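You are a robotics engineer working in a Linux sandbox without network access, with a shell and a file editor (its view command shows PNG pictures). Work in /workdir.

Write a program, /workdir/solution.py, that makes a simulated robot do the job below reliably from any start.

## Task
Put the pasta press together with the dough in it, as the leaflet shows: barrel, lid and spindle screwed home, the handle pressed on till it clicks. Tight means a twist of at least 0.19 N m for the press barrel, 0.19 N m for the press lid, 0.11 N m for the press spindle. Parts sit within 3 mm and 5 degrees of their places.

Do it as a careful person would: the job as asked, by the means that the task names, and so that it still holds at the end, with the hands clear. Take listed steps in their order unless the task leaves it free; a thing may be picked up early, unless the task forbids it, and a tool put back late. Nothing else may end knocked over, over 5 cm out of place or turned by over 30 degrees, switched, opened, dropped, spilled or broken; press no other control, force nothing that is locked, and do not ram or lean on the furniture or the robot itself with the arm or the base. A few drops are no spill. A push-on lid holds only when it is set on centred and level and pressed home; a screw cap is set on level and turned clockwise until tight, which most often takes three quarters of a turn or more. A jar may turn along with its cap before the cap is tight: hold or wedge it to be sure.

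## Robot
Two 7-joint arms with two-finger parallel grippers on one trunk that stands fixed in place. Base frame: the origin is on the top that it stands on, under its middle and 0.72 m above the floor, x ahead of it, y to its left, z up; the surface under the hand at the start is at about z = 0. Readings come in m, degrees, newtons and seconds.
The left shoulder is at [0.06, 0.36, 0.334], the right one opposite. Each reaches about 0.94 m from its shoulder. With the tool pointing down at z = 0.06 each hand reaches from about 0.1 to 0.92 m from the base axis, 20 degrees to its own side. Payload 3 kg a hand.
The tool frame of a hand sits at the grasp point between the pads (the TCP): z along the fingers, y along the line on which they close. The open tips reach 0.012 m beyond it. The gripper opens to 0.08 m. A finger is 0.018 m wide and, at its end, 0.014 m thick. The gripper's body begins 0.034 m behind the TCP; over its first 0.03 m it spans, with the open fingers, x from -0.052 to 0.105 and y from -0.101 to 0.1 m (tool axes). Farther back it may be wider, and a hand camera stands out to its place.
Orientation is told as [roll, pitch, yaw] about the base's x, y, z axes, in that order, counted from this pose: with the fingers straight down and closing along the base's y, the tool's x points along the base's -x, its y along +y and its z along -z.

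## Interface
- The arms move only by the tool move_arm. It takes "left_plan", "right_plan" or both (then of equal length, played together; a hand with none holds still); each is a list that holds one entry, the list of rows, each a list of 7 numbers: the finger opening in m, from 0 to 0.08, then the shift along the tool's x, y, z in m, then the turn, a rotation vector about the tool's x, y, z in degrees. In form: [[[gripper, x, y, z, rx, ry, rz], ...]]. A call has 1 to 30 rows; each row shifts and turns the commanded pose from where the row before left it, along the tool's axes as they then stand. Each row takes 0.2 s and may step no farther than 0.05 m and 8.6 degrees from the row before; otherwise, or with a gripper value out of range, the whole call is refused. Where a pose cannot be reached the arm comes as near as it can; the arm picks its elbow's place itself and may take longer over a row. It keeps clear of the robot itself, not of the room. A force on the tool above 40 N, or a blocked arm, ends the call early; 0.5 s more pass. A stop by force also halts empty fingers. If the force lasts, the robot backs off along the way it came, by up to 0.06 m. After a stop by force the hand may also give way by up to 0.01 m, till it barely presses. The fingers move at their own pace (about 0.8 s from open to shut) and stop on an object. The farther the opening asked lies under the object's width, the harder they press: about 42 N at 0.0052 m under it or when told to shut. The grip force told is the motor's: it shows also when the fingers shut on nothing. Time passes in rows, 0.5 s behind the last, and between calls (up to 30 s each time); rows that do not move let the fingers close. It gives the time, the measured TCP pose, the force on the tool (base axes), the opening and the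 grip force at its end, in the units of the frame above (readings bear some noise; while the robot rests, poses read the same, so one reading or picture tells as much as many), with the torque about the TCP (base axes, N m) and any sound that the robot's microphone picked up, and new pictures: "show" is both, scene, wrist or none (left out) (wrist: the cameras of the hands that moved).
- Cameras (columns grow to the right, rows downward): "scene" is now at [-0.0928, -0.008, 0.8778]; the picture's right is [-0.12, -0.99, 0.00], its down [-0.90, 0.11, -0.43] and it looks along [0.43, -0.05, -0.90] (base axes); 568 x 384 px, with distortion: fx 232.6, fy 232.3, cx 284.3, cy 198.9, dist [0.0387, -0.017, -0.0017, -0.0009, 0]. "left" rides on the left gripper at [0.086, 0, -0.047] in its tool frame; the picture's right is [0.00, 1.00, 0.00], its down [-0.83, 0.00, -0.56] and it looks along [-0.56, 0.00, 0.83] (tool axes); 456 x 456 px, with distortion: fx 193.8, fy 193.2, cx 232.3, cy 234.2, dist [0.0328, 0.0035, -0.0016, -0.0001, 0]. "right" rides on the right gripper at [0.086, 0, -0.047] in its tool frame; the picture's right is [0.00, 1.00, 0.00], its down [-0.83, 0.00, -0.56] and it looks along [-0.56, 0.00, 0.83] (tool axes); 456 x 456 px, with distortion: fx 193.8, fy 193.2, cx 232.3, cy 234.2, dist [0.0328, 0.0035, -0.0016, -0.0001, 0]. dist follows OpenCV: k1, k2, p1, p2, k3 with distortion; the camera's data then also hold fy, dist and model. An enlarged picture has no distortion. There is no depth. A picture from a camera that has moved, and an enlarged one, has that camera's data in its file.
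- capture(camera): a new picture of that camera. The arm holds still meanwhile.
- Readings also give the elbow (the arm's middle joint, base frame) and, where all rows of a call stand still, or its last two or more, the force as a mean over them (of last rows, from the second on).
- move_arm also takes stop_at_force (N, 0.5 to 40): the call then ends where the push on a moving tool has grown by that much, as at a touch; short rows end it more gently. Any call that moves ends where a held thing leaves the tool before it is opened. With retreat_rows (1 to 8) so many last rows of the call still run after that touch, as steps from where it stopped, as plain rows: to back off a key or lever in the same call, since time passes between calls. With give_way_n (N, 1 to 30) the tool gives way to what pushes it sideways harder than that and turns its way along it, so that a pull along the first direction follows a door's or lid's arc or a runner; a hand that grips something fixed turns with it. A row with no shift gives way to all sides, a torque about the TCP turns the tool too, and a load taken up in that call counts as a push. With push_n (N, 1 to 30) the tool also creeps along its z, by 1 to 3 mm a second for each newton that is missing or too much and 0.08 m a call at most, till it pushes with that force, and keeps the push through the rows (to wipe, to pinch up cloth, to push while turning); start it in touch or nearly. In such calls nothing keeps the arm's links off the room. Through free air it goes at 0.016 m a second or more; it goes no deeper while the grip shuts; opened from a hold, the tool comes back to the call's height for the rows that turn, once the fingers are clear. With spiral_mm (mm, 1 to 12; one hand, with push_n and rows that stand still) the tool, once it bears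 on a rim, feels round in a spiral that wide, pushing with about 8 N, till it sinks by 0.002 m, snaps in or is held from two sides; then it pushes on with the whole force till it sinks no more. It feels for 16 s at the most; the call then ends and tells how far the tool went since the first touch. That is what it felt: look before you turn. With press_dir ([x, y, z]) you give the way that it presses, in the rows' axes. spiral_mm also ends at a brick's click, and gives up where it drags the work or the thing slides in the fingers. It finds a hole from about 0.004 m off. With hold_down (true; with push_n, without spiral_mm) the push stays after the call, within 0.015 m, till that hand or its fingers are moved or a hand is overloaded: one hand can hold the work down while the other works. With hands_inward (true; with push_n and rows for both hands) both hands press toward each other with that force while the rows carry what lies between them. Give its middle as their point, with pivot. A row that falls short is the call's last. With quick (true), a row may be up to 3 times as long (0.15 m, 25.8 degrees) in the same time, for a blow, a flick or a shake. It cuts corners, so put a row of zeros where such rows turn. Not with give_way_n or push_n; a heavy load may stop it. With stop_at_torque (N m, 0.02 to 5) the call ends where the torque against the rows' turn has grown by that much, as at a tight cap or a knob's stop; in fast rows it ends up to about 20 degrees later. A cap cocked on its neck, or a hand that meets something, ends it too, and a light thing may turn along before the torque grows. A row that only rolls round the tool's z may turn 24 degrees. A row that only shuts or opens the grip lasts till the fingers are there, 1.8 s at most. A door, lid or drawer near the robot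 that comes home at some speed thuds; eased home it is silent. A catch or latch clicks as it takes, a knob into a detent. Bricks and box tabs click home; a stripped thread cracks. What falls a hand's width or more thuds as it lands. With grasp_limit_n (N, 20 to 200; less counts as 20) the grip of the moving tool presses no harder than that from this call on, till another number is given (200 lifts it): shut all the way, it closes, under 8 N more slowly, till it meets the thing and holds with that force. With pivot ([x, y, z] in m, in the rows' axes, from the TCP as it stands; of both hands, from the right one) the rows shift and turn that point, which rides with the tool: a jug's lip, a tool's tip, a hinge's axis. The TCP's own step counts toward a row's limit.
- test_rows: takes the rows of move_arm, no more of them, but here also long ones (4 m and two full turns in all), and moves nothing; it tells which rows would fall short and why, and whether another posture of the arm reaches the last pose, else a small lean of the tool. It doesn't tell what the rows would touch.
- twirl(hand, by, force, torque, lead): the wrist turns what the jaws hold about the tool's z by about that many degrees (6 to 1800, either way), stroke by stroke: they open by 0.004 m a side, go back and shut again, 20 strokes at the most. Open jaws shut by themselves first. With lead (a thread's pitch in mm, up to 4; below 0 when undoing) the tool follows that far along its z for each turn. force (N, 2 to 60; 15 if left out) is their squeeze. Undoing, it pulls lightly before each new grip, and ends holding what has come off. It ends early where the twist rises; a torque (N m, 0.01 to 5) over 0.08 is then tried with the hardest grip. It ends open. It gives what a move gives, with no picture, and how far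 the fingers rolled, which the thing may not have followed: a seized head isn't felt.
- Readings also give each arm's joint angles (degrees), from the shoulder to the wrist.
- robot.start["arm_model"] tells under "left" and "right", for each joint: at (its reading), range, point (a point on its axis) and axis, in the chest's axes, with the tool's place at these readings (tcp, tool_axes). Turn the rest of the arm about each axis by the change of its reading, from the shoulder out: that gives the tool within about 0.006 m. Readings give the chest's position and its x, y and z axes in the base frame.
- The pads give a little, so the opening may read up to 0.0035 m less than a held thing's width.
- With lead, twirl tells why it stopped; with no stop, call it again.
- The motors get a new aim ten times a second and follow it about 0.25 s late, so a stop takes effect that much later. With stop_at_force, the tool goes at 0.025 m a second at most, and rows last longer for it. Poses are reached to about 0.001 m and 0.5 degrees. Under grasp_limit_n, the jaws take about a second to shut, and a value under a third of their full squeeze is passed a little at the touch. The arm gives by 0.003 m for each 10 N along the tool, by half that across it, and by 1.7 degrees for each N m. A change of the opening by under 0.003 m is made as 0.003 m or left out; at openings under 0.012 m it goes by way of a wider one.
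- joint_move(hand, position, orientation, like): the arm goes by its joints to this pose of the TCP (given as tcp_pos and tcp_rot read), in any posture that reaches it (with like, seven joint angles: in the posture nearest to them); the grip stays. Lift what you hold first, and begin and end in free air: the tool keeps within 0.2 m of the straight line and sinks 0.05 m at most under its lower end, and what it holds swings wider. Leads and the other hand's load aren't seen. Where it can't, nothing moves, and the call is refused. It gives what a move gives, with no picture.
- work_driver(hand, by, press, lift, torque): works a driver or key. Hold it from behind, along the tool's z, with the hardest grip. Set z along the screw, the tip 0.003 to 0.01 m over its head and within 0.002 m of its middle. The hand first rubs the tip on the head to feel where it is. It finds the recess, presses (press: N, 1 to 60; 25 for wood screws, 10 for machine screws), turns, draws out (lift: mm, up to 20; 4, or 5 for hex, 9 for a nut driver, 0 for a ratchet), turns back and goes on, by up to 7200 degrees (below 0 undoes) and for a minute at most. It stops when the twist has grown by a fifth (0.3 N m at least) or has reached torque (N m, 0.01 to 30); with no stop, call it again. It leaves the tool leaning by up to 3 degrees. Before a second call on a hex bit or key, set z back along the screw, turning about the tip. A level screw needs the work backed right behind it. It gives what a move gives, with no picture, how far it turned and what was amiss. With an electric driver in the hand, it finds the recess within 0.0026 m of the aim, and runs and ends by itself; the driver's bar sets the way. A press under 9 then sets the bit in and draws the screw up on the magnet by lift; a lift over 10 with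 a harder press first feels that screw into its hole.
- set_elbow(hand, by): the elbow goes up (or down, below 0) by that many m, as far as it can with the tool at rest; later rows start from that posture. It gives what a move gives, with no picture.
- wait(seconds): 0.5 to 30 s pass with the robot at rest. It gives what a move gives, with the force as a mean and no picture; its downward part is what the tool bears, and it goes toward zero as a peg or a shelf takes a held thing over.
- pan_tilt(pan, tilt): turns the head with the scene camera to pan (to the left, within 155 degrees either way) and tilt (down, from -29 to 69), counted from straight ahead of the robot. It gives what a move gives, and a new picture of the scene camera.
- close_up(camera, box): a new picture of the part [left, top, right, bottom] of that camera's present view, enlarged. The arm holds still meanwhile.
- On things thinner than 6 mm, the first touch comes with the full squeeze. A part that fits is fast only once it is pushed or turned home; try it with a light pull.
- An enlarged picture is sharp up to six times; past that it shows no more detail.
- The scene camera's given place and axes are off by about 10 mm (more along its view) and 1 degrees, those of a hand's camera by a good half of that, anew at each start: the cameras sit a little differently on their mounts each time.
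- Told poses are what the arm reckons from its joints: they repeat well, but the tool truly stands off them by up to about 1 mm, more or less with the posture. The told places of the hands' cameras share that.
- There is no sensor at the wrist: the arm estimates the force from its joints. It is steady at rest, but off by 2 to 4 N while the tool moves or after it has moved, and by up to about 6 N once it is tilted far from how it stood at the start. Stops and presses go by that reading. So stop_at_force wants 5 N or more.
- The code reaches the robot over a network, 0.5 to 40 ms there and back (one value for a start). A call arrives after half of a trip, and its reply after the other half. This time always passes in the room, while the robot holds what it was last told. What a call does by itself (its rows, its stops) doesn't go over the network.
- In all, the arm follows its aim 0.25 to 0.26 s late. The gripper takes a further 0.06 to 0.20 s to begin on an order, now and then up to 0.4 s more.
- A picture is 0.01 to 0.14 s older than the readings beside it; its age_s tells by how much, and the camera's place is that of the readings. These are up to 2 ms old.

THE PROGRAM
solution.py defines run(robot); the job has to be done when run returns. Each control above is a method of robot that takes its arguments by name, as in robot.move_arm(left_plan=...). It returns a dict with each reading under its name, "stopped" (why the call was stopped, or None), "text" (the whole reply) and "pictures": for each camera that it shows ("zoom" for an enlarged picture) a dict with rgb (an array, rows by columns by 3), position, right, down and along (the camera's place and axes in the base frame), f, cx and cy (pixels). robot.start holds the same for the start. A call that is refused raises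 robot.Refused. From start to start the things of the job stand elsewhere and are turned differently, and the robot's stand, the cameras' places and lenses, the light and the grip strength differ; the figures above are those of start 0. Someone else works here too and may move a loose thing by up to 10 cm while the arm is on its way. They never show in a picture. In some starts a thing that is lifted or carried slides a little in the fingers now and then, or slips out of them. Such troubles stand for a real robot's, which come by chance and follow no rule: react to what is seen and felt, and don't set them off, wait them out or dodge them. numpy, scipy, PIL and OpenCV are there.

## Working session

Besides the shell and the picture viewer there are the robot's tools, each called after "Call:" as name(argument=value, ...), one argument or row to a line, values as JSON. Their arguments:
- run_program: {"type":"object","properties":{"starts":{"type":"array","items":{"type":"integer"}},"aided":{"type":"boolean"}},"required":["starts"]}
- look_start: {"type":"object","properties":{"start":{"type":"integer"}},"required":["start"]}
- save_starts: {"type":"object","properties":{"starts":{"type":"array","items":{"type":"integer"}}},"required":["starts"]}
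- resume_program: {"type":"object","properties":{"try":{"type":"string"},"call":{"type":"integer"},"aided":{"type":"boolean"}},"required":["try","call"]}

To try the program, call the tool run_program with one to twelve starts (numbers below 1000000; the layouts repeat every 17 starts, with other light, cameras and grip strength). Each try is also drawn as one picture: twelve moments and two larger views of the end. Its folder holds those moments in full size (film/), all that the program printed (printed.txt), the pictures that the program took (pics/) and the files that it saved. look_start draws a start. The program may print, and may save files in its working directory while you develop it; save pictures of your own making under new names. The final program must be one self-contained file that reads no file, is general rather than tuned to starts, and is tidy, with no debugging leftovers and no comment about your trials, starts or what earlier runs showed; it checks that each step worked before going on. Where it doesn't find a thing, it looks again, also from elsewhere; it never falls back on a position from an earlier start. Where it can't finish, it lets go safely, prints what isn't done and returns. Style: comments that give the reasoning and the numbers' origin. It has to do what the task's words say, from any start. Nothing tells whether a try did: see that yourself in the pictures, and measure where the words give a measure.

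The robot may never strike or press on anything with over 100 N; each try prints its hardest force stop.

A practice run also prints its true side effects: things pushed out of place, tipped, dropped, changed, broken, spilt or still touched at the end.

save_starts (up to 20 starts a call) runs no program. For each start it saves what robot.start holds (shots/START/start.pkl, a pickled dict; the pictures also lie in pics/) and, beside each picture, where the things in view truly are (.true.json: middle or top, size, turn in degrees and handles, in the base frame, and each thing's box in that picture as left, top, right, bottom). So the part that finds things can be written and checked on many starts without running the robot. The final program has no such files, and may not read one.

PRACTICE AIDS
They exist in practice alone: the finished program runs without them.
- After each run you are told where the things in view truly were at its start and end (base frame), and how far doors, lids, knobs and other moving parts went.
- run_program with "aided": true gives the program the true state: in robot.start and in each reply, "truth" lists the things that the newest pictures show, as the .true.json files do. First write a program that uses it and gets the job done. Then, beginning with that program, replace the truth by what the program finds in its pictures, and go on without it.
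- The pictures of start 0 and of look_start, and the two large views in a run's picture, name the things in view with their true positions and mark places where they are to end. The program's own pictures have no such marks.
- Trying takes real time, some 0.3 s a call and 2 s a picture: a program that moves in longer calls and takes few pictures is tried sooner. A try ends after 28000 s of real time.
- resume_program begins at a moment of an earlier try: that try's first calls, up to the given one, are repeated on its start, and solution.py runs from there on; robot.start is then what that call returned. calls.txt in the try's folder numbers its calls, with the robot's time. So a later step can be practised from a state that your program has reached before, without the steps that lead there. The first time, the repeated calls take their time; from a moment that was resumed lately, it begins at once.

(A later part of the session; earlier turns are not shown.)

```bash
cd /workdir; ls; ls dev; wc -l dev/src/*.py; cat dev/build.sh
```

```text
dev
pics
runs
shots
solution.py
start0
ba.py
bench.py
build.sh
c1.py
c2.py
c3.py
c4.py
cal0.pkl
cl.py
close0.pkl
collect1.py
collect2.py
d1.py
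d2.py
d3.py
dbg.py
e.py
e1.py
e2.py
e3.py
e4.py
ed.py
f1.py
f2.py
f3.py
f4.py
fingers0.pkl
lg
lib.py
m.py
mont.py
mounts0.pkl
mounts0f.pkl
off.py
phys.py
pl.py
py
q.py
qd.py
r1.py
rid.py
seg
shapes0.py
sm
src
sv.py
t1.py
t2.py
t3.py
t4.py
t5.py
t6.py
t7.py
truth0.py
tune.py
x1.py
x2.py
x3.py
x4.py
x5.py
xp.py
z1.py
zt.py
    87 dev/src/10_geometry.py
    72 dev/src/20_kinematics.py
   204 dev/src/30_planner.py
   125 dev/src/40_camera.py
   138 dev/src/50_shapes.py
   113 dev/src/55_fitting.py
   129 dev/src/60_arm.py
    78 dev/src/65_eye.py
    52 dev/src/70_relief.py
    67 dev/src/72_parts.py
   162 dev/src/74_finding.py
   174 dev/src/76_holds.py
    79 dev/src/80_scene.py
    91 dev/src/82_moving.py
   218 dev/src/84_looking.py
   240 dev/src/86_routes.py
   230 dev/src/88_handling.py
   145 dev/src/90_job.py
  2404 total
#!/bin/bash
cd /workdir/dev; cat src/*.py "$@" > ../solution.py; python3 -m pyflakes ../solution.py 2>/dev/null; python3 -c "import runpy;runpy.run_path('../solution.py')"
```

```bash
cd /workdir/dev; cat src/88_handling.py
```

```text
# ------------------------------------------------------------- handling a part

TOUCH = 6  # N; the force reading is off by up to 4 N in motion
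WIDTH_GIVE = 3.5 * MM  # the pads give, so the opening reads up to this much under the width
# The dough gives about 1 mm for each newton, less where the pads lie aslant on it, and keeps a dent
# from about 7 N on; 1.3 N hold its 60 g.
DOUGH_SQUEEZE, DOUGH_SQUEEZE_ASLANT, DOUGH_HELD = 3 * MM, 2.4 * MM, 1.3


class Handler:
    def __init__(self, looker):
        self.looker, self.mover, self.scene = looker, looker.mover, looker.scene

    def feel(self, arm, goal, pace=2 * MM, force=TOUCH):
        """A slow straight move that ends at a touch. Noise can end it, too: only a stop that
        comes again at the same place is a touch. True if the goal was reached."""
        for _ in range(8):
            before = arm.tool
            arm.slide(goal, pace, stop_at_force=force)
            if not arm.link.reading["stopped"]:
                return True
            if gap(before, arm.tool)[0] < MM:
                break
        return False

    def take(self, part, route):
        """Go to the part, look again from near by and from nearer, grip it and lift it."""
        arm, hold, scene = route.arm, route.hold, self.scene
        arm.jaws(jaw_room(hold))
        start, _, planned, _ = self.mover.begin(arm, route.moves).stroke
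        back = unit((start - planned)[:3, 3])

        def grasp_at(at):
            frame = min(alike(part, at, 7.5), key=lambda frame: gap(frame @ hold.grasp, planned)[1])
            return frame, off_table(frame @ hold.grasp, arm.asked)

        def come_to(goal):
            if not self.feel(arm, goal, 4 * MM, 10):
                self.mover.mishaps.append(planned)
                arm.slide(start)
                raise Trouble(f"the fingers met something on the way to the {part.name}")
            arm.settle(goal)

        frame, tool = grasp_at(self.looker.locate(arm, part))
        if gap(tool, planned)[0] > 0.008 or gap(tool, planned)[1] > 8:
            return  # the way in was not checked for this place, so it is planned anew
        come_to(shifted(tool, 0.03 * back))
        frame, tool = grasp_at(self.looker.locate(arm, part, again=True))
        come_to(tool)
        if not self.grip(arm, part, hold._replace(grasp=inverse(frame) @ arm.tool)):
            self.mover.mishaps.append(planned)
            arm.slide(start)
            raise Trouble(f"the fingers missed the {part.name}")
        # Out of the holder, the spindle has to rise by the depth of the hole first.
        upright = scene.loose.pop(part)[2, 2] > 0.9
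        rise = LIFT + IN_HOLDER.mouth * (part is SPINDLE and upright)
        for _ in range(4):  # a part that swivels in the fingers keeps one end on the table
            arm.settle(shifted(arm.tool, rise * Z), 3 * MM)
            self.looker.in_hand(arm)
            if apply(arm.tool @ inverse(arm.held.hold.grasp), part.cloud)[:, 2].min() > LIFT / 2:
                break
            rise = 0.03

    def drag(self, part, route):
        """Draw the part over the table. After the touch, the hand goes 1.5 mm deeper, which the arm's
        give turns into about 5 N; the soft dough is only pressed by the same depth as in a grip."""
        arm, before = route.arm, self.scene.loose[part]
        arm.jaws(0.04)
        _, *way, _ = self.mover.begin(arm, route.moves).stroke
        at = self.looker.locate(arm, part)
        aside = apply(at, part.shape.middle) - apply(before, part.shape.middle)
        if np.linalg.norm(aside) > 0.008:
            return
        self.mover.mishaps.append(way[0])  # should the part not follow, another way is tried
        arm.jaws(0)
        self.feel(arm, shifted(way[0], aside - (DOUGH_SQUEEZE if part is DOUGH else 0.012) * Z))
        start = shifted(arm.tool, -1.5 * MM * (part is not DOUGH) * Z)
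        if gap(start, way[0])[0] < 0.02:
            all(self.feel(arm, shifted(start, (tool - way[0])[:3, 3]), 4 * MM, 20) for tool in way)
            self.scene.loose[part] = shifted(at, (arm.tool - start)[:3, 3] * [1, 1, 0])
        arm.slide(shifted(arm.tool, LIFT * Z))

    def grip(self, arm, part, hold):
        """Rigid parts get the full grip. The jaws stop up to 1 mm off the opening asked, so on
        the dough they begin on the safe side, and are shut anew where that holds too lightly.
        False, with the jaws open again, where they have not met the part as they should."""
        aslant = 0.2 < abs(hold.grasp[2, 2]) < 0.98
        for more in np.array([0, 0.4, 0.8, 1.6]) * MM:
            opening = 0
            if part is DOUGH:
                arm.jaws(hold.width + 4 * MM)  # from near by they meet it slowly
                opening = hold.width - (DOUGH_SQUEEZE_ASLANT if aslant else DOUGH_SQUEEZE) - more
            arm.jaws(opening)
            arm.play(np.zeros((3, 6)))
            if part is not DOUGH or arm.squeeze > DOUGH_HELD:
                break
        least = opening - 3 * MM if part is DOUGH else hold.width - WIDTH_GIVE - MM
        if arm.gripping and least < arm.opening < hold.width + 2 * MM:
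            arm.held = Held(part, hold)
        else:
            arm.jaws(jaw_room(hold))
        return arm.held is not None

    def hand_over(self, route):
        giver, taker, part = route.arm, route.taker.arm, route.arm.held.part
        self.mover.begin(giver, route.moves)
        self.looker.in_hand(giver)
        taker.jaws(jaw_room(route.taker.hold))
        planned = self.mover.begin(taker, route.taker.moves, alone=False).stroke[1]
        # The part may have slid on the way; the grasp goes with it.
        tool = giver.tool @ inverse(giver.held.hold.grasp) @ route.hold.grasp @ inverse(route.moves[0].stroke[0]) @ planned
        if gap(tool, planned)[0] > 0.006 or gap(tool, planned)[1] > 8:
            raise Trouble(f"the {part.name} has slid in the fingers")
        taker.settle(backed(tool, 0.04), MM)
        if not (self.feel(taker, tool, 3 * MM, 8) and self.grip(taker, part, route.taker.hold)):
            taker.slide(backed(tool, STAND_OFF))
            raise Trouble(f"the other hand does not get hold of the {part.name}")
        self.let_go(giver)
        self.looker.in_hand(taker)

    def put(self, route):
        """Carry the part over its seat, line it up by sight and lower it by touch."""
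        arm, seat, looker = route.arm, route.seat, self.looker
        part, base = arm.held.part, route.base
        stroke = self.mover.begin(arm, route.moves).stroke
        # The part's pose on the base, at height 0.
        frame = shifted(stroke[1] @ inverse(route.hold.grasp), -(seat.mouth + HOVER) * Z - base[:3, 3])

        def tool_at(height):
            return shifted(frame, base[:3, 3] + height * Z) @ arm.held.hold.grasp

        for step, clear in enumerate([HOVER] + [5 * MM] * (4 if seat.guide else 0)):
            looker.in_hand(arm)
            if seat is SEATS[part] and not serves(part, arm.held.hold) or release_height(seat, arm.held.hold) is None:
                raise Trouble(f"the {part.name} has slid in the fingers")
            if seat.guide:
                base = looker.aim(arm, seat, base, again=step > 0)
            if seat.guide is SQUARE:
                frame = min(pose(rotation=base[:3, :3] @ turn(Z, np.arange(0, 360, 90))), key=lambda f: gap(f, frame)[1])
            goal = tool_at(seat.mouth + clear)
            if gap(goal, arm.tool)[0] < 0.8 * MM and gap(goal, arm.tool)[1] < 1:
                break
            arm.settle(goal, 0.3 * MM)
        arm.link.clicks = 0
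        height = release_height(seat, arm.held.hold)
        slack = max(2.2 * MM, (seat.mouth - height) / 4) if seat.guide else HOVER / 2
        self.lower(arm, tool_at(height), slack, feels_end=not seat.inside)
        if seat is SEATS[part]:
            self.scene.loose[STAND] = pose(base[:3, 3] * [1, 1, 0], route.base[:3, :3])
            self.scene.fitted[part] = seat.rest
        else:
            self.scene.loose[part] = shifted(frame, base[:3, 3] * [1, 1, 0] + seat.rest * Z)
            self.scene.hole = -frame[:3, 2] if part is HANDLE else None
        if not (seat is SEATS[part] and part in (SPINDLE, HANDLE)):
            self.let_go(arm)

    def lower(self, arm, goal, slack, feels_end):
        """Down to within slack of the goal. A part that lands on a rim instead is helped to find the opening."""
        def short():
            return arm.tool[2, 3] - goal[2, 3] > slack

        self.feel(arm, shifted(goal, -3 * MM * feels_end * Z))
        if short() and arm.held.part is not DOUGH:
            arm.play(np.zeros((3, 6)), push_n=8, spiral_mm=3, press_dir=(-arm.tool[2, :3]).tolist())
            self.feel(arm, shifted(arm.tool, (goal[2, 3] - arm.tool[2, 3]) * Z))
        if short():
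            raise Trouble(f"the {arm.held.part.name} does not go in")

    def let_go(self, arm, hold=None):
        hold, arm.held = hold or arm.held.hold, None
        arm.jaws(jaw_room(hold))
        arm.settle(backed(arm.tool, LIFT), 3 * MM)

    def screw(self, part):
        """Turn a part that rests on its thread clockwise, until the twist that is asked for stops
        the wrist. That is well over what counts as tight, as the wrist's reading is off by about
        0.1 N m. A stop short of the thread's length has to come twice running. Gives the turns
        made, or None where no stop came."""
        seat, hold = SEATS[part], HOLDS[part][0]
        arm = self.mover.carrier or self.straddle(part, hold)
        arm.held, stops, turns = None, 0, 0.0  # it is the thread that holds it from now on
        for _ in range(8):
            stopped = arm.call("twirl", hand=arm.side, by=1800, force=25, lead=seat.lead, torque=seat.twist + 0.18)
            turns += abs(arm.link.reading["fingers rolled"]) / 360
            stops = stops + 1 if stopped and "torque asked" in stopped else 0
            if stops == 2 or turns > seat.turns + (-0.2 if stops else 2):
                break
        self.let_go(arm, hold)
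        return turns if stops else None

    def unscrew(self, part):
        """Take off a part that has not run down its thread."""
        seat, hold = SEATS[part], HOLDS[part][0]
        arm = self.straddle(part, hold)
        for _ in range(4):
            arm.call("twirl", hand=arm.side, by=-1800, force=25, lead=-seat.lead, torque=1.0)
            if arm.gripping and self.grip(arm, part, hold):
                del self.scene.fitted[part]
                return
        self.let_go(arm, hold)

    def straddle(self, part, hold):
        """Bring an open hand round the part in the press, on its axis."""
        mover, scene = self.mover, self.scene
        tools = [frame @ hold.grasp for frame in alike(part, scene.on_axis(scene.fitted[part]), 30)]
        strokes = [[backed(tool, 0.05), tool] for tool in tools]
        arm, moves = mover.either(lambda arm: mover.moves(mover.space(arm, (part,)), strokes, WIDE, spin=(-70, 70)))
        arm.jaws(jaw_room(hold))
        tool = mover.begin(arm, moves).stroke[1]
        at = self.looker.in_press(part, arm)
        if at is None:
            raise Lost(part, tool[:3, 3], f"the {part.name} does not sit straight")
        scene.fitted[part] = at[2, 3]
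        tool = pose(at[:3, 3] + hold.grasp[:3, 3], tool[:3, :3])
        if not self.feel(arm, tool, 5 * MM, 10):
            raise Trouble(f"the fingers met something on the way to the {part.name}")
        arm.settle(tool)
        return arm

    def press(self, arm):
        """Press the handle on until it clicks, which takes 5 to 25 N."""
        for force in (10, 16, 22, 28, 34):
            if not arm.link.clicks:
                arm.slide(shifted(arm.tool, -0.014 * Z), MM, stop_at_force=force)
        if not arm.link.clicks:
            del self.scene.fitted[HANDLE]
            raise Trouble("it does not click")
        self.let_go(arm)
```

```bash
cd /workdir/dev; cat src/90_job.py
```

```text
# -------------------------------------------------------------------- the job

class Job:
    ROUNDS = 24  # moves and mishaps that one part may take
    SEARCHES = 3  # of the whole table for one thing, in vain

    def __init__(self, robot):
        self.scene = Scene()
        self.mover = Mover(Link(robot), self.scene)
        self.looker = Looker(self.mover)
        self.handler = Handler(self.looker)
        self.to_do = list(SEATS)
        self.last_seen = {}  # of things that were lost: the spot near which to look first
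        self.tries = 0  # to put the part down out of its present hold

    def work(self):
        for arm in self.mover.arms:
            self.looker.calibrate(arm)
        self.looker.survey([STAND, HOLDER, *SEATS, BOARD])
        self.mover.floor = 0.0
        while self.to_do:
            self.mover.restless = 0.0
            if not self.persist(self.advance, self.to_do[0], self.ROUNDS):
                return
            self.to_do.pop(0)

    def persist(self, step, part, rounds):
        """Repeat a step until it says that it is through, with a fresh start after each trouble."""
        trouble = None
        for _ in range(rounds):
            try:
                if trouble:
                    trouble = None
                    self.withdraw()
                if step(part):
                    return True
            except Trouble as new:
                print(f"{part.name}: {new}")
                trouble = new
                self.mover.restless += 0.15
                if isinstance(trouble, Hindered):
                    self.mover.shun()
                if isinstance(trouble, Lost):
                    self.last_seen[trouble.part] = trouble.spot
                    self.scene.loose.pop(trouble.part, None)
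                    self.scene.fitted.pop(trouble.part, None)
                    self.scene.hole = None
        return False

    def withdraw(self):
        """Lift the hand out of whatever it was at."""
        arm = self.mover.carrier or self.mover.active
        if arm and arm.tool[2, 3] < 0.34:
            arm.slide(shifted(arm.tool, LIFT * Z), 5 * MM, stop_at_force=12)

    def advance(self, part):
        """Do the next thing that the part needs, as things now stand. True once it is home."""
        scene, handler, arm = self.scene, self.handler, self.mover.carrier
        if STAND not in scene.loose:
            self.find(STAND)
        elif HOLDER in self.last_seen:  # it can be done without, so one search has to do
            self.looker.survey([HOLDER], self.last_seen.pop(HOLDER))
        elif part in scene.fitted:
            return self.finish(part)
        elif arm:
            route = Router(self.mover, part).next(arm, self.tries < 3)
            if not route.moves:
                raise Trouble("there is no place to put it")
            self.tries = 0 if route.taker else self.tries + 1
            (handler.hand_over if route.taker else handler.put)(route)
        elif part not in scene.loose:
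            self.find(part)
        elif part is HANDLE and scene.hole is None:
            self.looker.find_hole()
        else:
            route = Router(self.mover, part).first()
            if not route.moves:
                raise Lost(part, scene.loose[part][:3, 3], "no hand can take it")
            self.tries = 0
            (handler.take if route.hold else handler.drag)(part, route)
        return False

    def find(self, thing):
        """A part that was lost over the press may well have fallen into its place."""
        scene, spot = self.scene, self.last_seen.get(thing)
        over_press = thing is not STAND and spot is not None and np.hypot(*(spot - scene.on_axis(0)[:3, 3])[:2]) < 0.05
        for _ in range(self.SEARCHES):
            at = self.looker.in_press(thing) if over_press else None
            if at is None:
                self.looker.survey([thing], spot)
            elif thing is HANDLE:  # it cannot be pressed home from a hold that is not known
                scene.loose[thing] = at
            else:
                scene.fitted[thing] = at[2, 3]
            if thing in scene.loose or thing in scene.fitted:
                return
            self.mover.restless += 0.3
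        raise Hopeless(f"the {thing.name} is nowhere to be seen")

    def finish(self, part):
        """Screw or press a part that rests in its place, and see that it is home."""
        seat, handler = SEATS[part], self.handler
        turns = handler.screw(part) if seat.lead else None
        # The click, and getting tight after just the thread's length, are the surest signs; else the camera tells.
        if part is HANDLE and self.mover.carrier:
            handler.press(self.mover.carrier)
        elif turns is None or abs(turns - seat.turns) > 0.7:
            at = self.looker.in_press(part)
            if at is None:
                raise Lost(part, self.scene.on_axis(0)[:3, 3], "it does not sit in its place")
            # Where it is down and no stop came, the fingers have slipped round it, which takes more than the twist needed.
            if seat.lead and at[2, 3] > seat.home + seat.doubt:
                handler.unscrew(part)
                raise Trouble("it has not run down its thread")
        self.scene.fitted[part] = seat.home
        return True

    def set_down(self, part):
        arm = self.mover.carrier
        route = Router(self.mover, part).lay_down(arm, arm.held.hold) if arm else Route()
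        if route.moves:
            self.handler.put(route)
        return not self.mover.carrier

    def leave(self):
        """Empty hands, clear of the table."""
        if self.mover.carrier:
            self.persist(self.set_down, self.mover.carrier.held.part, 4)
        for arm in self.mover.arms:
            with contextlib.suppress(Trouble):
                if arm.held:  # no bare place was within reach: it goes onto what lies below
                    self.handler.feel(arm, shifted(arm.tool, -arm.tool[2, 3] * Z), 4 * MM)
                    self.handler.let_go(arm)
                self.mover.park(arm)


def run(robot):
    job = Job(robot)
    try:
        job.work()
    except (Trouble, Hopeless) as why:
        print(f"Stopped: {why}.")
    finally:
        job.leave()
        print("Not done: " + ", ".join(part.name for part in job.to_do) if job.to_do else "The press is together.")
```

```bash
cd /workdir/dev; cat src/86_routes.py
```

```text
# ------------------------------------------ choosing how a part gets to the press

DETOUR = 2.0  # the merit that it costs to let go of a part on the way
MEETINGS = grid((0.3, 0.42), (-0.2, 0, 0.2), (0.2, 0.34))  # places where both hands can reach in sideways


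class Route(NamedTuple):
    """The next thing that an arm does with a part, with the merit of all that has to follow."""
    merit: float = -np.inf
    arm: Optional[Arm] = None
    hold: Optional[Hold] = None
    moves: tuple = ()
    seat: Optional[Seat] = None  # in putting: the seat, and the pose of what bears it
    base: Optional[np.ndarray] = None
    taker: Optional["Route"] = None  # in handing over: what the other arm does


def best(routes):
    return max(routes, key=lambda route: route.merit, default=Route())


def jaw_room(hold):
    return min(hold.width + CLEARANCE, WIDE)


class Router:
    """Weighs the ways of one part, for the table as it now is. Where no hold does for both taking
    it and fitting it, it is stood upright on the way and taken again, or passed to the other hand."""

    def __init__(self, mover, part):
        self.mover, self.scene, self.part = mover, mover.scene, part
        self.spaces = {arm: mover.space(arm, (part,)) for arm in mover.arms}
        self.fittings = {}
        # A spindle that lies always has to be stood up on the way.
        self.lying_spindle = part is SPINDLE and part in self.scene.loose and self.scene.loose[part][2, 2] < 0.7
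        self.footprint = cKDTree(np.vstack([self.scene.rough[:, :2], [[-1, 0]]]))

    def take(self, arm, hold, at, tight):
        """In a tight place the hand is turned in finer steps, and may come from straight above."""
        tools = np.array(alike(self.part, at, 7.5 if tight else 15)) @ hold.grasp
        tools = tools[(tools[:, 2, 2] < -0.15) & (lowest_finger(tools, jaw_room(hold)) > -2.5 * MM)]
        tools = off_table(tools, jaw_room(hold))
        starts = backed(tools, STAND_OFF)
        if tight:
            tools, starts = np.vstack([tools, tools]), np.vstack([starts, shifted(tools, 0.055 * Z)])
        strokes = np.stack([starts, (starts + 2 * tools) / 3, tools, shifted(tools, LIFT * Z)], 1)
        moves = self.mover.moves(self.spaces[arm], strokes, jaw_room(hold),
                                 hold.cost + np.abs(tools[:, 2, 1]) + self.risks(tools))
        return Route(moves[0].merit, arm, hold, moves) if moves else Route()

    def risks(self, tools):
        """The relief can miss a thin rail, so the palm had better not be low over anything at all;
        nor is a grasp tried again the way in which it went wrong."""
        palm = apply(tools, PALM_BALLS[::3, :3])
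        over = self.footprint.query(palm[..., :2], distance_upper_bound=0.015)[0] < np.inf
        risks = 0.7 * (over & (palm[..., 2] < 0.1)).any(1)
        for bad in self.mover.mishaps:
            like = np.abs(tools[:, :3, 1] @ bad[:3, 1]) * (tools[:, :3, 2] @ bad[:3, 2])
            risks += 2 * like ** 6 * (np.linalg.norm(tools[:, :3, 3] - bad[:3, 3], axis=1) < 0.03)
        return risks

    def put(self, arm, hold, seat, base, attitude=np.eye(4)):
        """Each stroke passes the pose for looking at the seat, the one over it, the one in it and the retreat."""
        height = release_height(seat, hold)
        if height is None or (attitude @ hold.grasp)[2, 2] > 0.05:
            return Route()
        tools = base @ pose(rotation=turn(Z, np.arange(0, 360, 15))) @ attitude @ hold.grasp
        over, down = shifted(tools, (seat.mouth + HOVER) * Z), shifted(tools, height * Z)
        look = over @ lookout(self.part, hold, seat) if seat.guide else backed(over, 0.03)
        # The fingers come within 2 mm of a bore's rim by design, so that is no obstacle.
        space = self.mover.space(arm, (self.part, seat.guide)) if seat.inside else self.spaces[arm]
        moves = self.mover.moves(space, np.stack([look, over, down, backed(down, LIFT)], 1), jaw_room(hold),
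                                 spin=(-50, 50) if seat.guide is SQUARE or seat.guide is LID else (0, 0),
                                 least=-MM if OWNER.get(seat.guide) is STAND else MM)
        return Route(moves[0].merit, arm, hold, moves, seat, base) if moves else Route()

    def fit(self, arm, hold):
        key = arm, hold.grasp.tobytes()
        if key not in self.fittings:
            self.fittings[key] = (self.put(arm, hold, SEATS[self.part], self.scene.loose[STAND])
                                  if serves(self.part, hold) else Route())
        return self.fittings[key]

    def fetch(self, at, onward, tight=False):
        """The best grasp of the part at a pose, given the merit of going on from each hold."""
        holds = HOLDS[self.part] + SPARE_HOLDS.get(self.part, []) * tight
        routes = [self.take(arm, hold, at, tight) for hold in holds for arm in self.mover.arms
                  if onward != self.fit or self.fit(arm, hold).moves]
        found = Route()
        for route in sorted(routes, key=lambda route: -route.merit)[:10]:
            if route.merit - 0.2 > found.merit:  # going on costs at least that
                found = best([found, route._replace(merit=route.merit + onward(route.arm, route.hold).merit)])
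        return found

    def spots(self):
        return self.scene.spots(self.part)

    def stations(self):
        """Where the part can stand and then go straight to the press: (merit, seat, base)."""
        if self.part is SPINDLE:
            places = [(IN_HOLDER, self.scene.loose[HOLDER])] if HOLDER in self.scene.loose else []
        else:
            places = [(ON_SPOT, spot) for spot in self.spots]
        return [(self.fetch(shifted(base, seat.rest * Z), self.fit).merit, seat, base) for seat, base in places]

    def stand_up(self, arm, hold):
        found = Route()
        for merit, seat, base in sorted(self.stations, key=lambda s: -s[0]):
            if merit - DETOUR - 0.25 > found.merit:
                route = self.put(arm, hold, seat, base)
                found = best([found, route._replace(merit=route.merit + merit - DETOUR)])
        return found

    def lay_down(self, arm, hold):
        """Out of the hand onto a bare place, where a better hold may be had."""
        attitudes = [rest @ pose(rotation=turn(Z, half)) for rest, _ in self.part.rests[:3] for half in (0, 180)]
        attitude = min(attitudes, key=lambda a: (a @ hold.grasp)[2, 2])  # the hand most nearly from above
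        route = best(self.put(arm, hold, ON_SPOT, spot, attitude) for spot in self.spots)
        if not route.moves:
            return route
        at = route.moves[0].stroke[2] @ inverse(hold.grasp)
        onward = best(self.fetch(at, way) for way in (self.fit, self.stand_up))
        return route._replace(merit=route.merit + max(onward.merit, -5 * DETOUR) - DETOUR)

    def hand_over(self, arm, hold):
        """Of the holds in which the other hand gets on, the best that leaves room between the hands."""
        taker, giver, offers = self.mover.partner(arm), hand_balls(jaw_room(hold)), []
        giver = np.vstack([placed(backed(hold.grasp, by), giver) for by in (0, 0.02)])
        for take in HOLDS[self.part]:
            if angle_between(take.grasp[:3, 2], -Z) > 50:
                continue
            hand, grasps = hand_balls(jaw_room(take)), np.array(alike(self.part, np.eye(4), 30)) @ take.grasp
            rooms = np.min([ball_gaps(apply(backed(grasps, by), hand[:, :3]), hand[:, 3], giver[:, :3], giver[:, 3])
                            for by in (0, 0.02)], 0)
            if rooms.max() > 3 * MM:
                onward = self.fit(taker, take).merit
                onward = onward if np.isfinite(onward) else self.stand_up(taker, take).merit
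                offers += [(onward - take.cost - shortfall(room, 0.015), take, grasp)
                           for room, grasp in zip(rooms, grasps) if room > max(rooms.max() - 2 * MM, 3 * MM)]
        offers = sorted((offer for offer in offers if np.isfinite(offer[0])), key=lambda offer: -offer[0])
        return best(self.meet(arm, hold, take, grasp, merit - 1.5 * DETOUR) for merit, take, grasp in offers[:2])

    def meet(self, arm, hold, take, grasp, merit):
        """A pose of the part in the air at which each hand comes from its own side."""
        mover, taker = self.mover, self.mover.partner(arm)
        crosswise = aligning(unit(hold.grasp[:3, 2] - grasp[:3, 2]), -np.sign(SHOULDER[arm.side][1]) * Y)
        frames = pose(MEETINGS[:, None], turn(Y, np.arange(0, 360, 30)) @ crosswise).reshape(-1, 4, 4)
        frames = frames @ pose(-self.part.shape.middle)
        giving = np.stack([frames @ hold.grasp, backed(frames @ hold.grasp, 0.06)], 1)
        taking = np.stack([backed(frames @ grasp, STAND_OFF), frames @ grasp], 1)
        apart = {move.choice: move.merit for move in mover.moves(self.spaces[taker], taking, jaw_room(take))}
        gives = [move for move in mover.moves(self.spaces[arm], giving, jaw_room(hold)) if move.choice in apart]
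        for give in sorted(gives, key=lambda move: -move.merit - apart[move.choice])[:6]:
            space = mover.space(taker, (self.part,), link_balls(arm.side, give.joints))
            for move in mover.moves(space, taking[[give.choice]], jaw_room(take)):
                return Route(merit + give.merit + move.merit, arm, hold, [give], taker=Route(0, taker, take, [move]))
        return Route()

    def choose(self, weigh):
        """The ways on, from the plainest; a longer one is weighed only where it may be better."""
        route = Route()
        for onward, enough in ((self.fit, 1.75), (self.stand_up, 4), (self.lay_down, 4.5), (self.hand_over, 0)):
            route = best([route, weigh(onward)])
            if route.merit > -enough * DETOUR:
                break
        return route

    def direct(self, at):
        """How to take the part from where it lies."""
        route = self.choose(lambda onward: self.fetch(at, onward))
        if route.merit > -DETOUR * (1 + self.lying_spindle):
            return route
        return best([route, self.choose(lambda onward: self.fetch(at, onward, True))])

    def slides(self, at):
        """The ways along which the part can slide over the table, the shortest first, each as its
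        shifts in steps of 1 cm. What could roll is only slid lengthwise."""
        body, points = apply(at, self.part.cloud[::3]), self.scene.points(self.part)
        walls = cKDTree(points[points[:, 2] > body[:, 2].min() + 2 * MM, :2])
        feet = np.vstack([TRUNK_BALLS[:1], *(LINK_BALLS[0] + [*s, 0] for s in SHOULDER.values())])

        def room(shift):
            plan = (body + shift)[:, :2]
            return min(walls.query(plan)[0].min(), ball_gaps(plan, np.zeros(len(plan)), feet[:, :2], feet[:, 3]))

        rolls = self.part is not HANDLE and abs(at[2, 2]) < 0.9
        steps = np.outer((1, -1), at[:3, 2] * [1, 1, 0]) if rolls else grid((0, 1, -1), (0, 1, -1), [0])[1:]
        ways, reached, least = [np.zeros((1, 3))], {(0, 0, 0)}, min(room(0) - 2 * MM, 8 * MM)
        for way in ways:
            for shift in way[-1] + 0.01 * steps[np.argsort(np.linalg.norm(steps, axis=1), kind="stable")]:
                key = tuple(np.round(shift / MM))
                if key not in reached and len(way) < 24 and body[:, 0].min() + shift[0] > min(body[:, 0].min() - 0.01, 0.05):
                    reached.add(key)
                    ways += [np.vstack([way, shift])] * int(room(shift) > least)
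        return ways[1:]

    def drag(self, at):
        """Closed fingertips, pressed on the part's top, draw it to where there is room for a grasp."""
        body, mover, found, goals = apply(at, self.part.cloud), self.mover, Route(), [np.zeros(3)]
        leans = [np.eye(3), *(turn(turn(Z, way) @ X, lean) for lean in (20, 40) for way in range(0, 360, 45))]
        tools = pose(rotation=(np.array(leans)[:, None] @ turn(Z, np.arange(0, 360, 20)) @ TOOL_DOWN).reshape(-1, 3, 3))
        # A leaning hand touches with the lowest edge or corner of its tips.
        corners = apply(tools, grid((-0.009, 0.009), (-0.014, 0.014), [TIP]))
        low = corners[..., 2:] < corners[..., 2:].min(1, keepdims=True) + 2 * MM
        tools = shifted(tools, -(corners * low).sum(1) / low.sum(1))
        spots = apply(at, self.part.shape.middle + np.outer((0, 0.055, -0.055) if self.part is HANDLE else 0, X))
        spots[:, 2] = [body[np.linalg.norm((body - spot)[:, :2], axis=1) < 0.012, 2].max() for spot in spots]
        tools = np.vstack([shifted(tools, spot) for spot in spots])
        tools = tools[self.spaces[mover.arms[0]].hand_room(tools, 0, False) > 2 * MM]
        grasps = np.vstack([np.array(alike(self.part, at, 30)) @ hold.grasp for hold in HOLDS[self.part]])
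        grasps = grasps[grasps[:, 2, 2] < -0.85]
        for way in self.slides(at):
            if len(goals) > 6 or np.linalg.norm(way[-1] - np.array(goals), axis=1).min() < 0.035:
                continue
            if self.spaces[mover.arms[0]].hand_room(shifted(grasps, way[-1]), WIDE, False).max() < 0.012:
                continue
            goals.append(way[-1])
            shifts = np.vstack([STAND_OFF * Z, way[:-1:3], way[-1], way[-1] + LIFT * Z])
            strokes = pose(shifts) @ tools[:, None]
            arm, moves = mover.either(lambda arm: mover.moves(self.spaces[arm], strokes, 0, 2 + 2 * tools[:, 2, 2] + self.risks(tools)))
            if moves and moves[0].merit - 2 * DETOUR - 1 > found.merit:
                merit = moves[0].merit - 2 * DETOUR + self.direct(shifted(at, way[-1])).merit
                found = best([found, Route(merit, arm, None, moves)])
        return found

    def first(self):
        """What to do with the part where it lies; a route without a hold is a drag."""
        at = self.scene.loose[self.part]
        route = self.direct(at)
        return route if route.merit > -DETOUR * (3.5 + self.lying_spindle) else best([route, self.drag(at)])

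    def next(self, arm, fresh):
        """Where to go with the part in hand. Unless its hold is fresh, the plainest way has failed."""
        hold = arm.held.hold
        failed = None if fresh else self.fit if self.fit(arm, hold).moves else self.stand_up
        return self.choose(lambda onward: Route() if onward == failed else onward(arm, hold))
```

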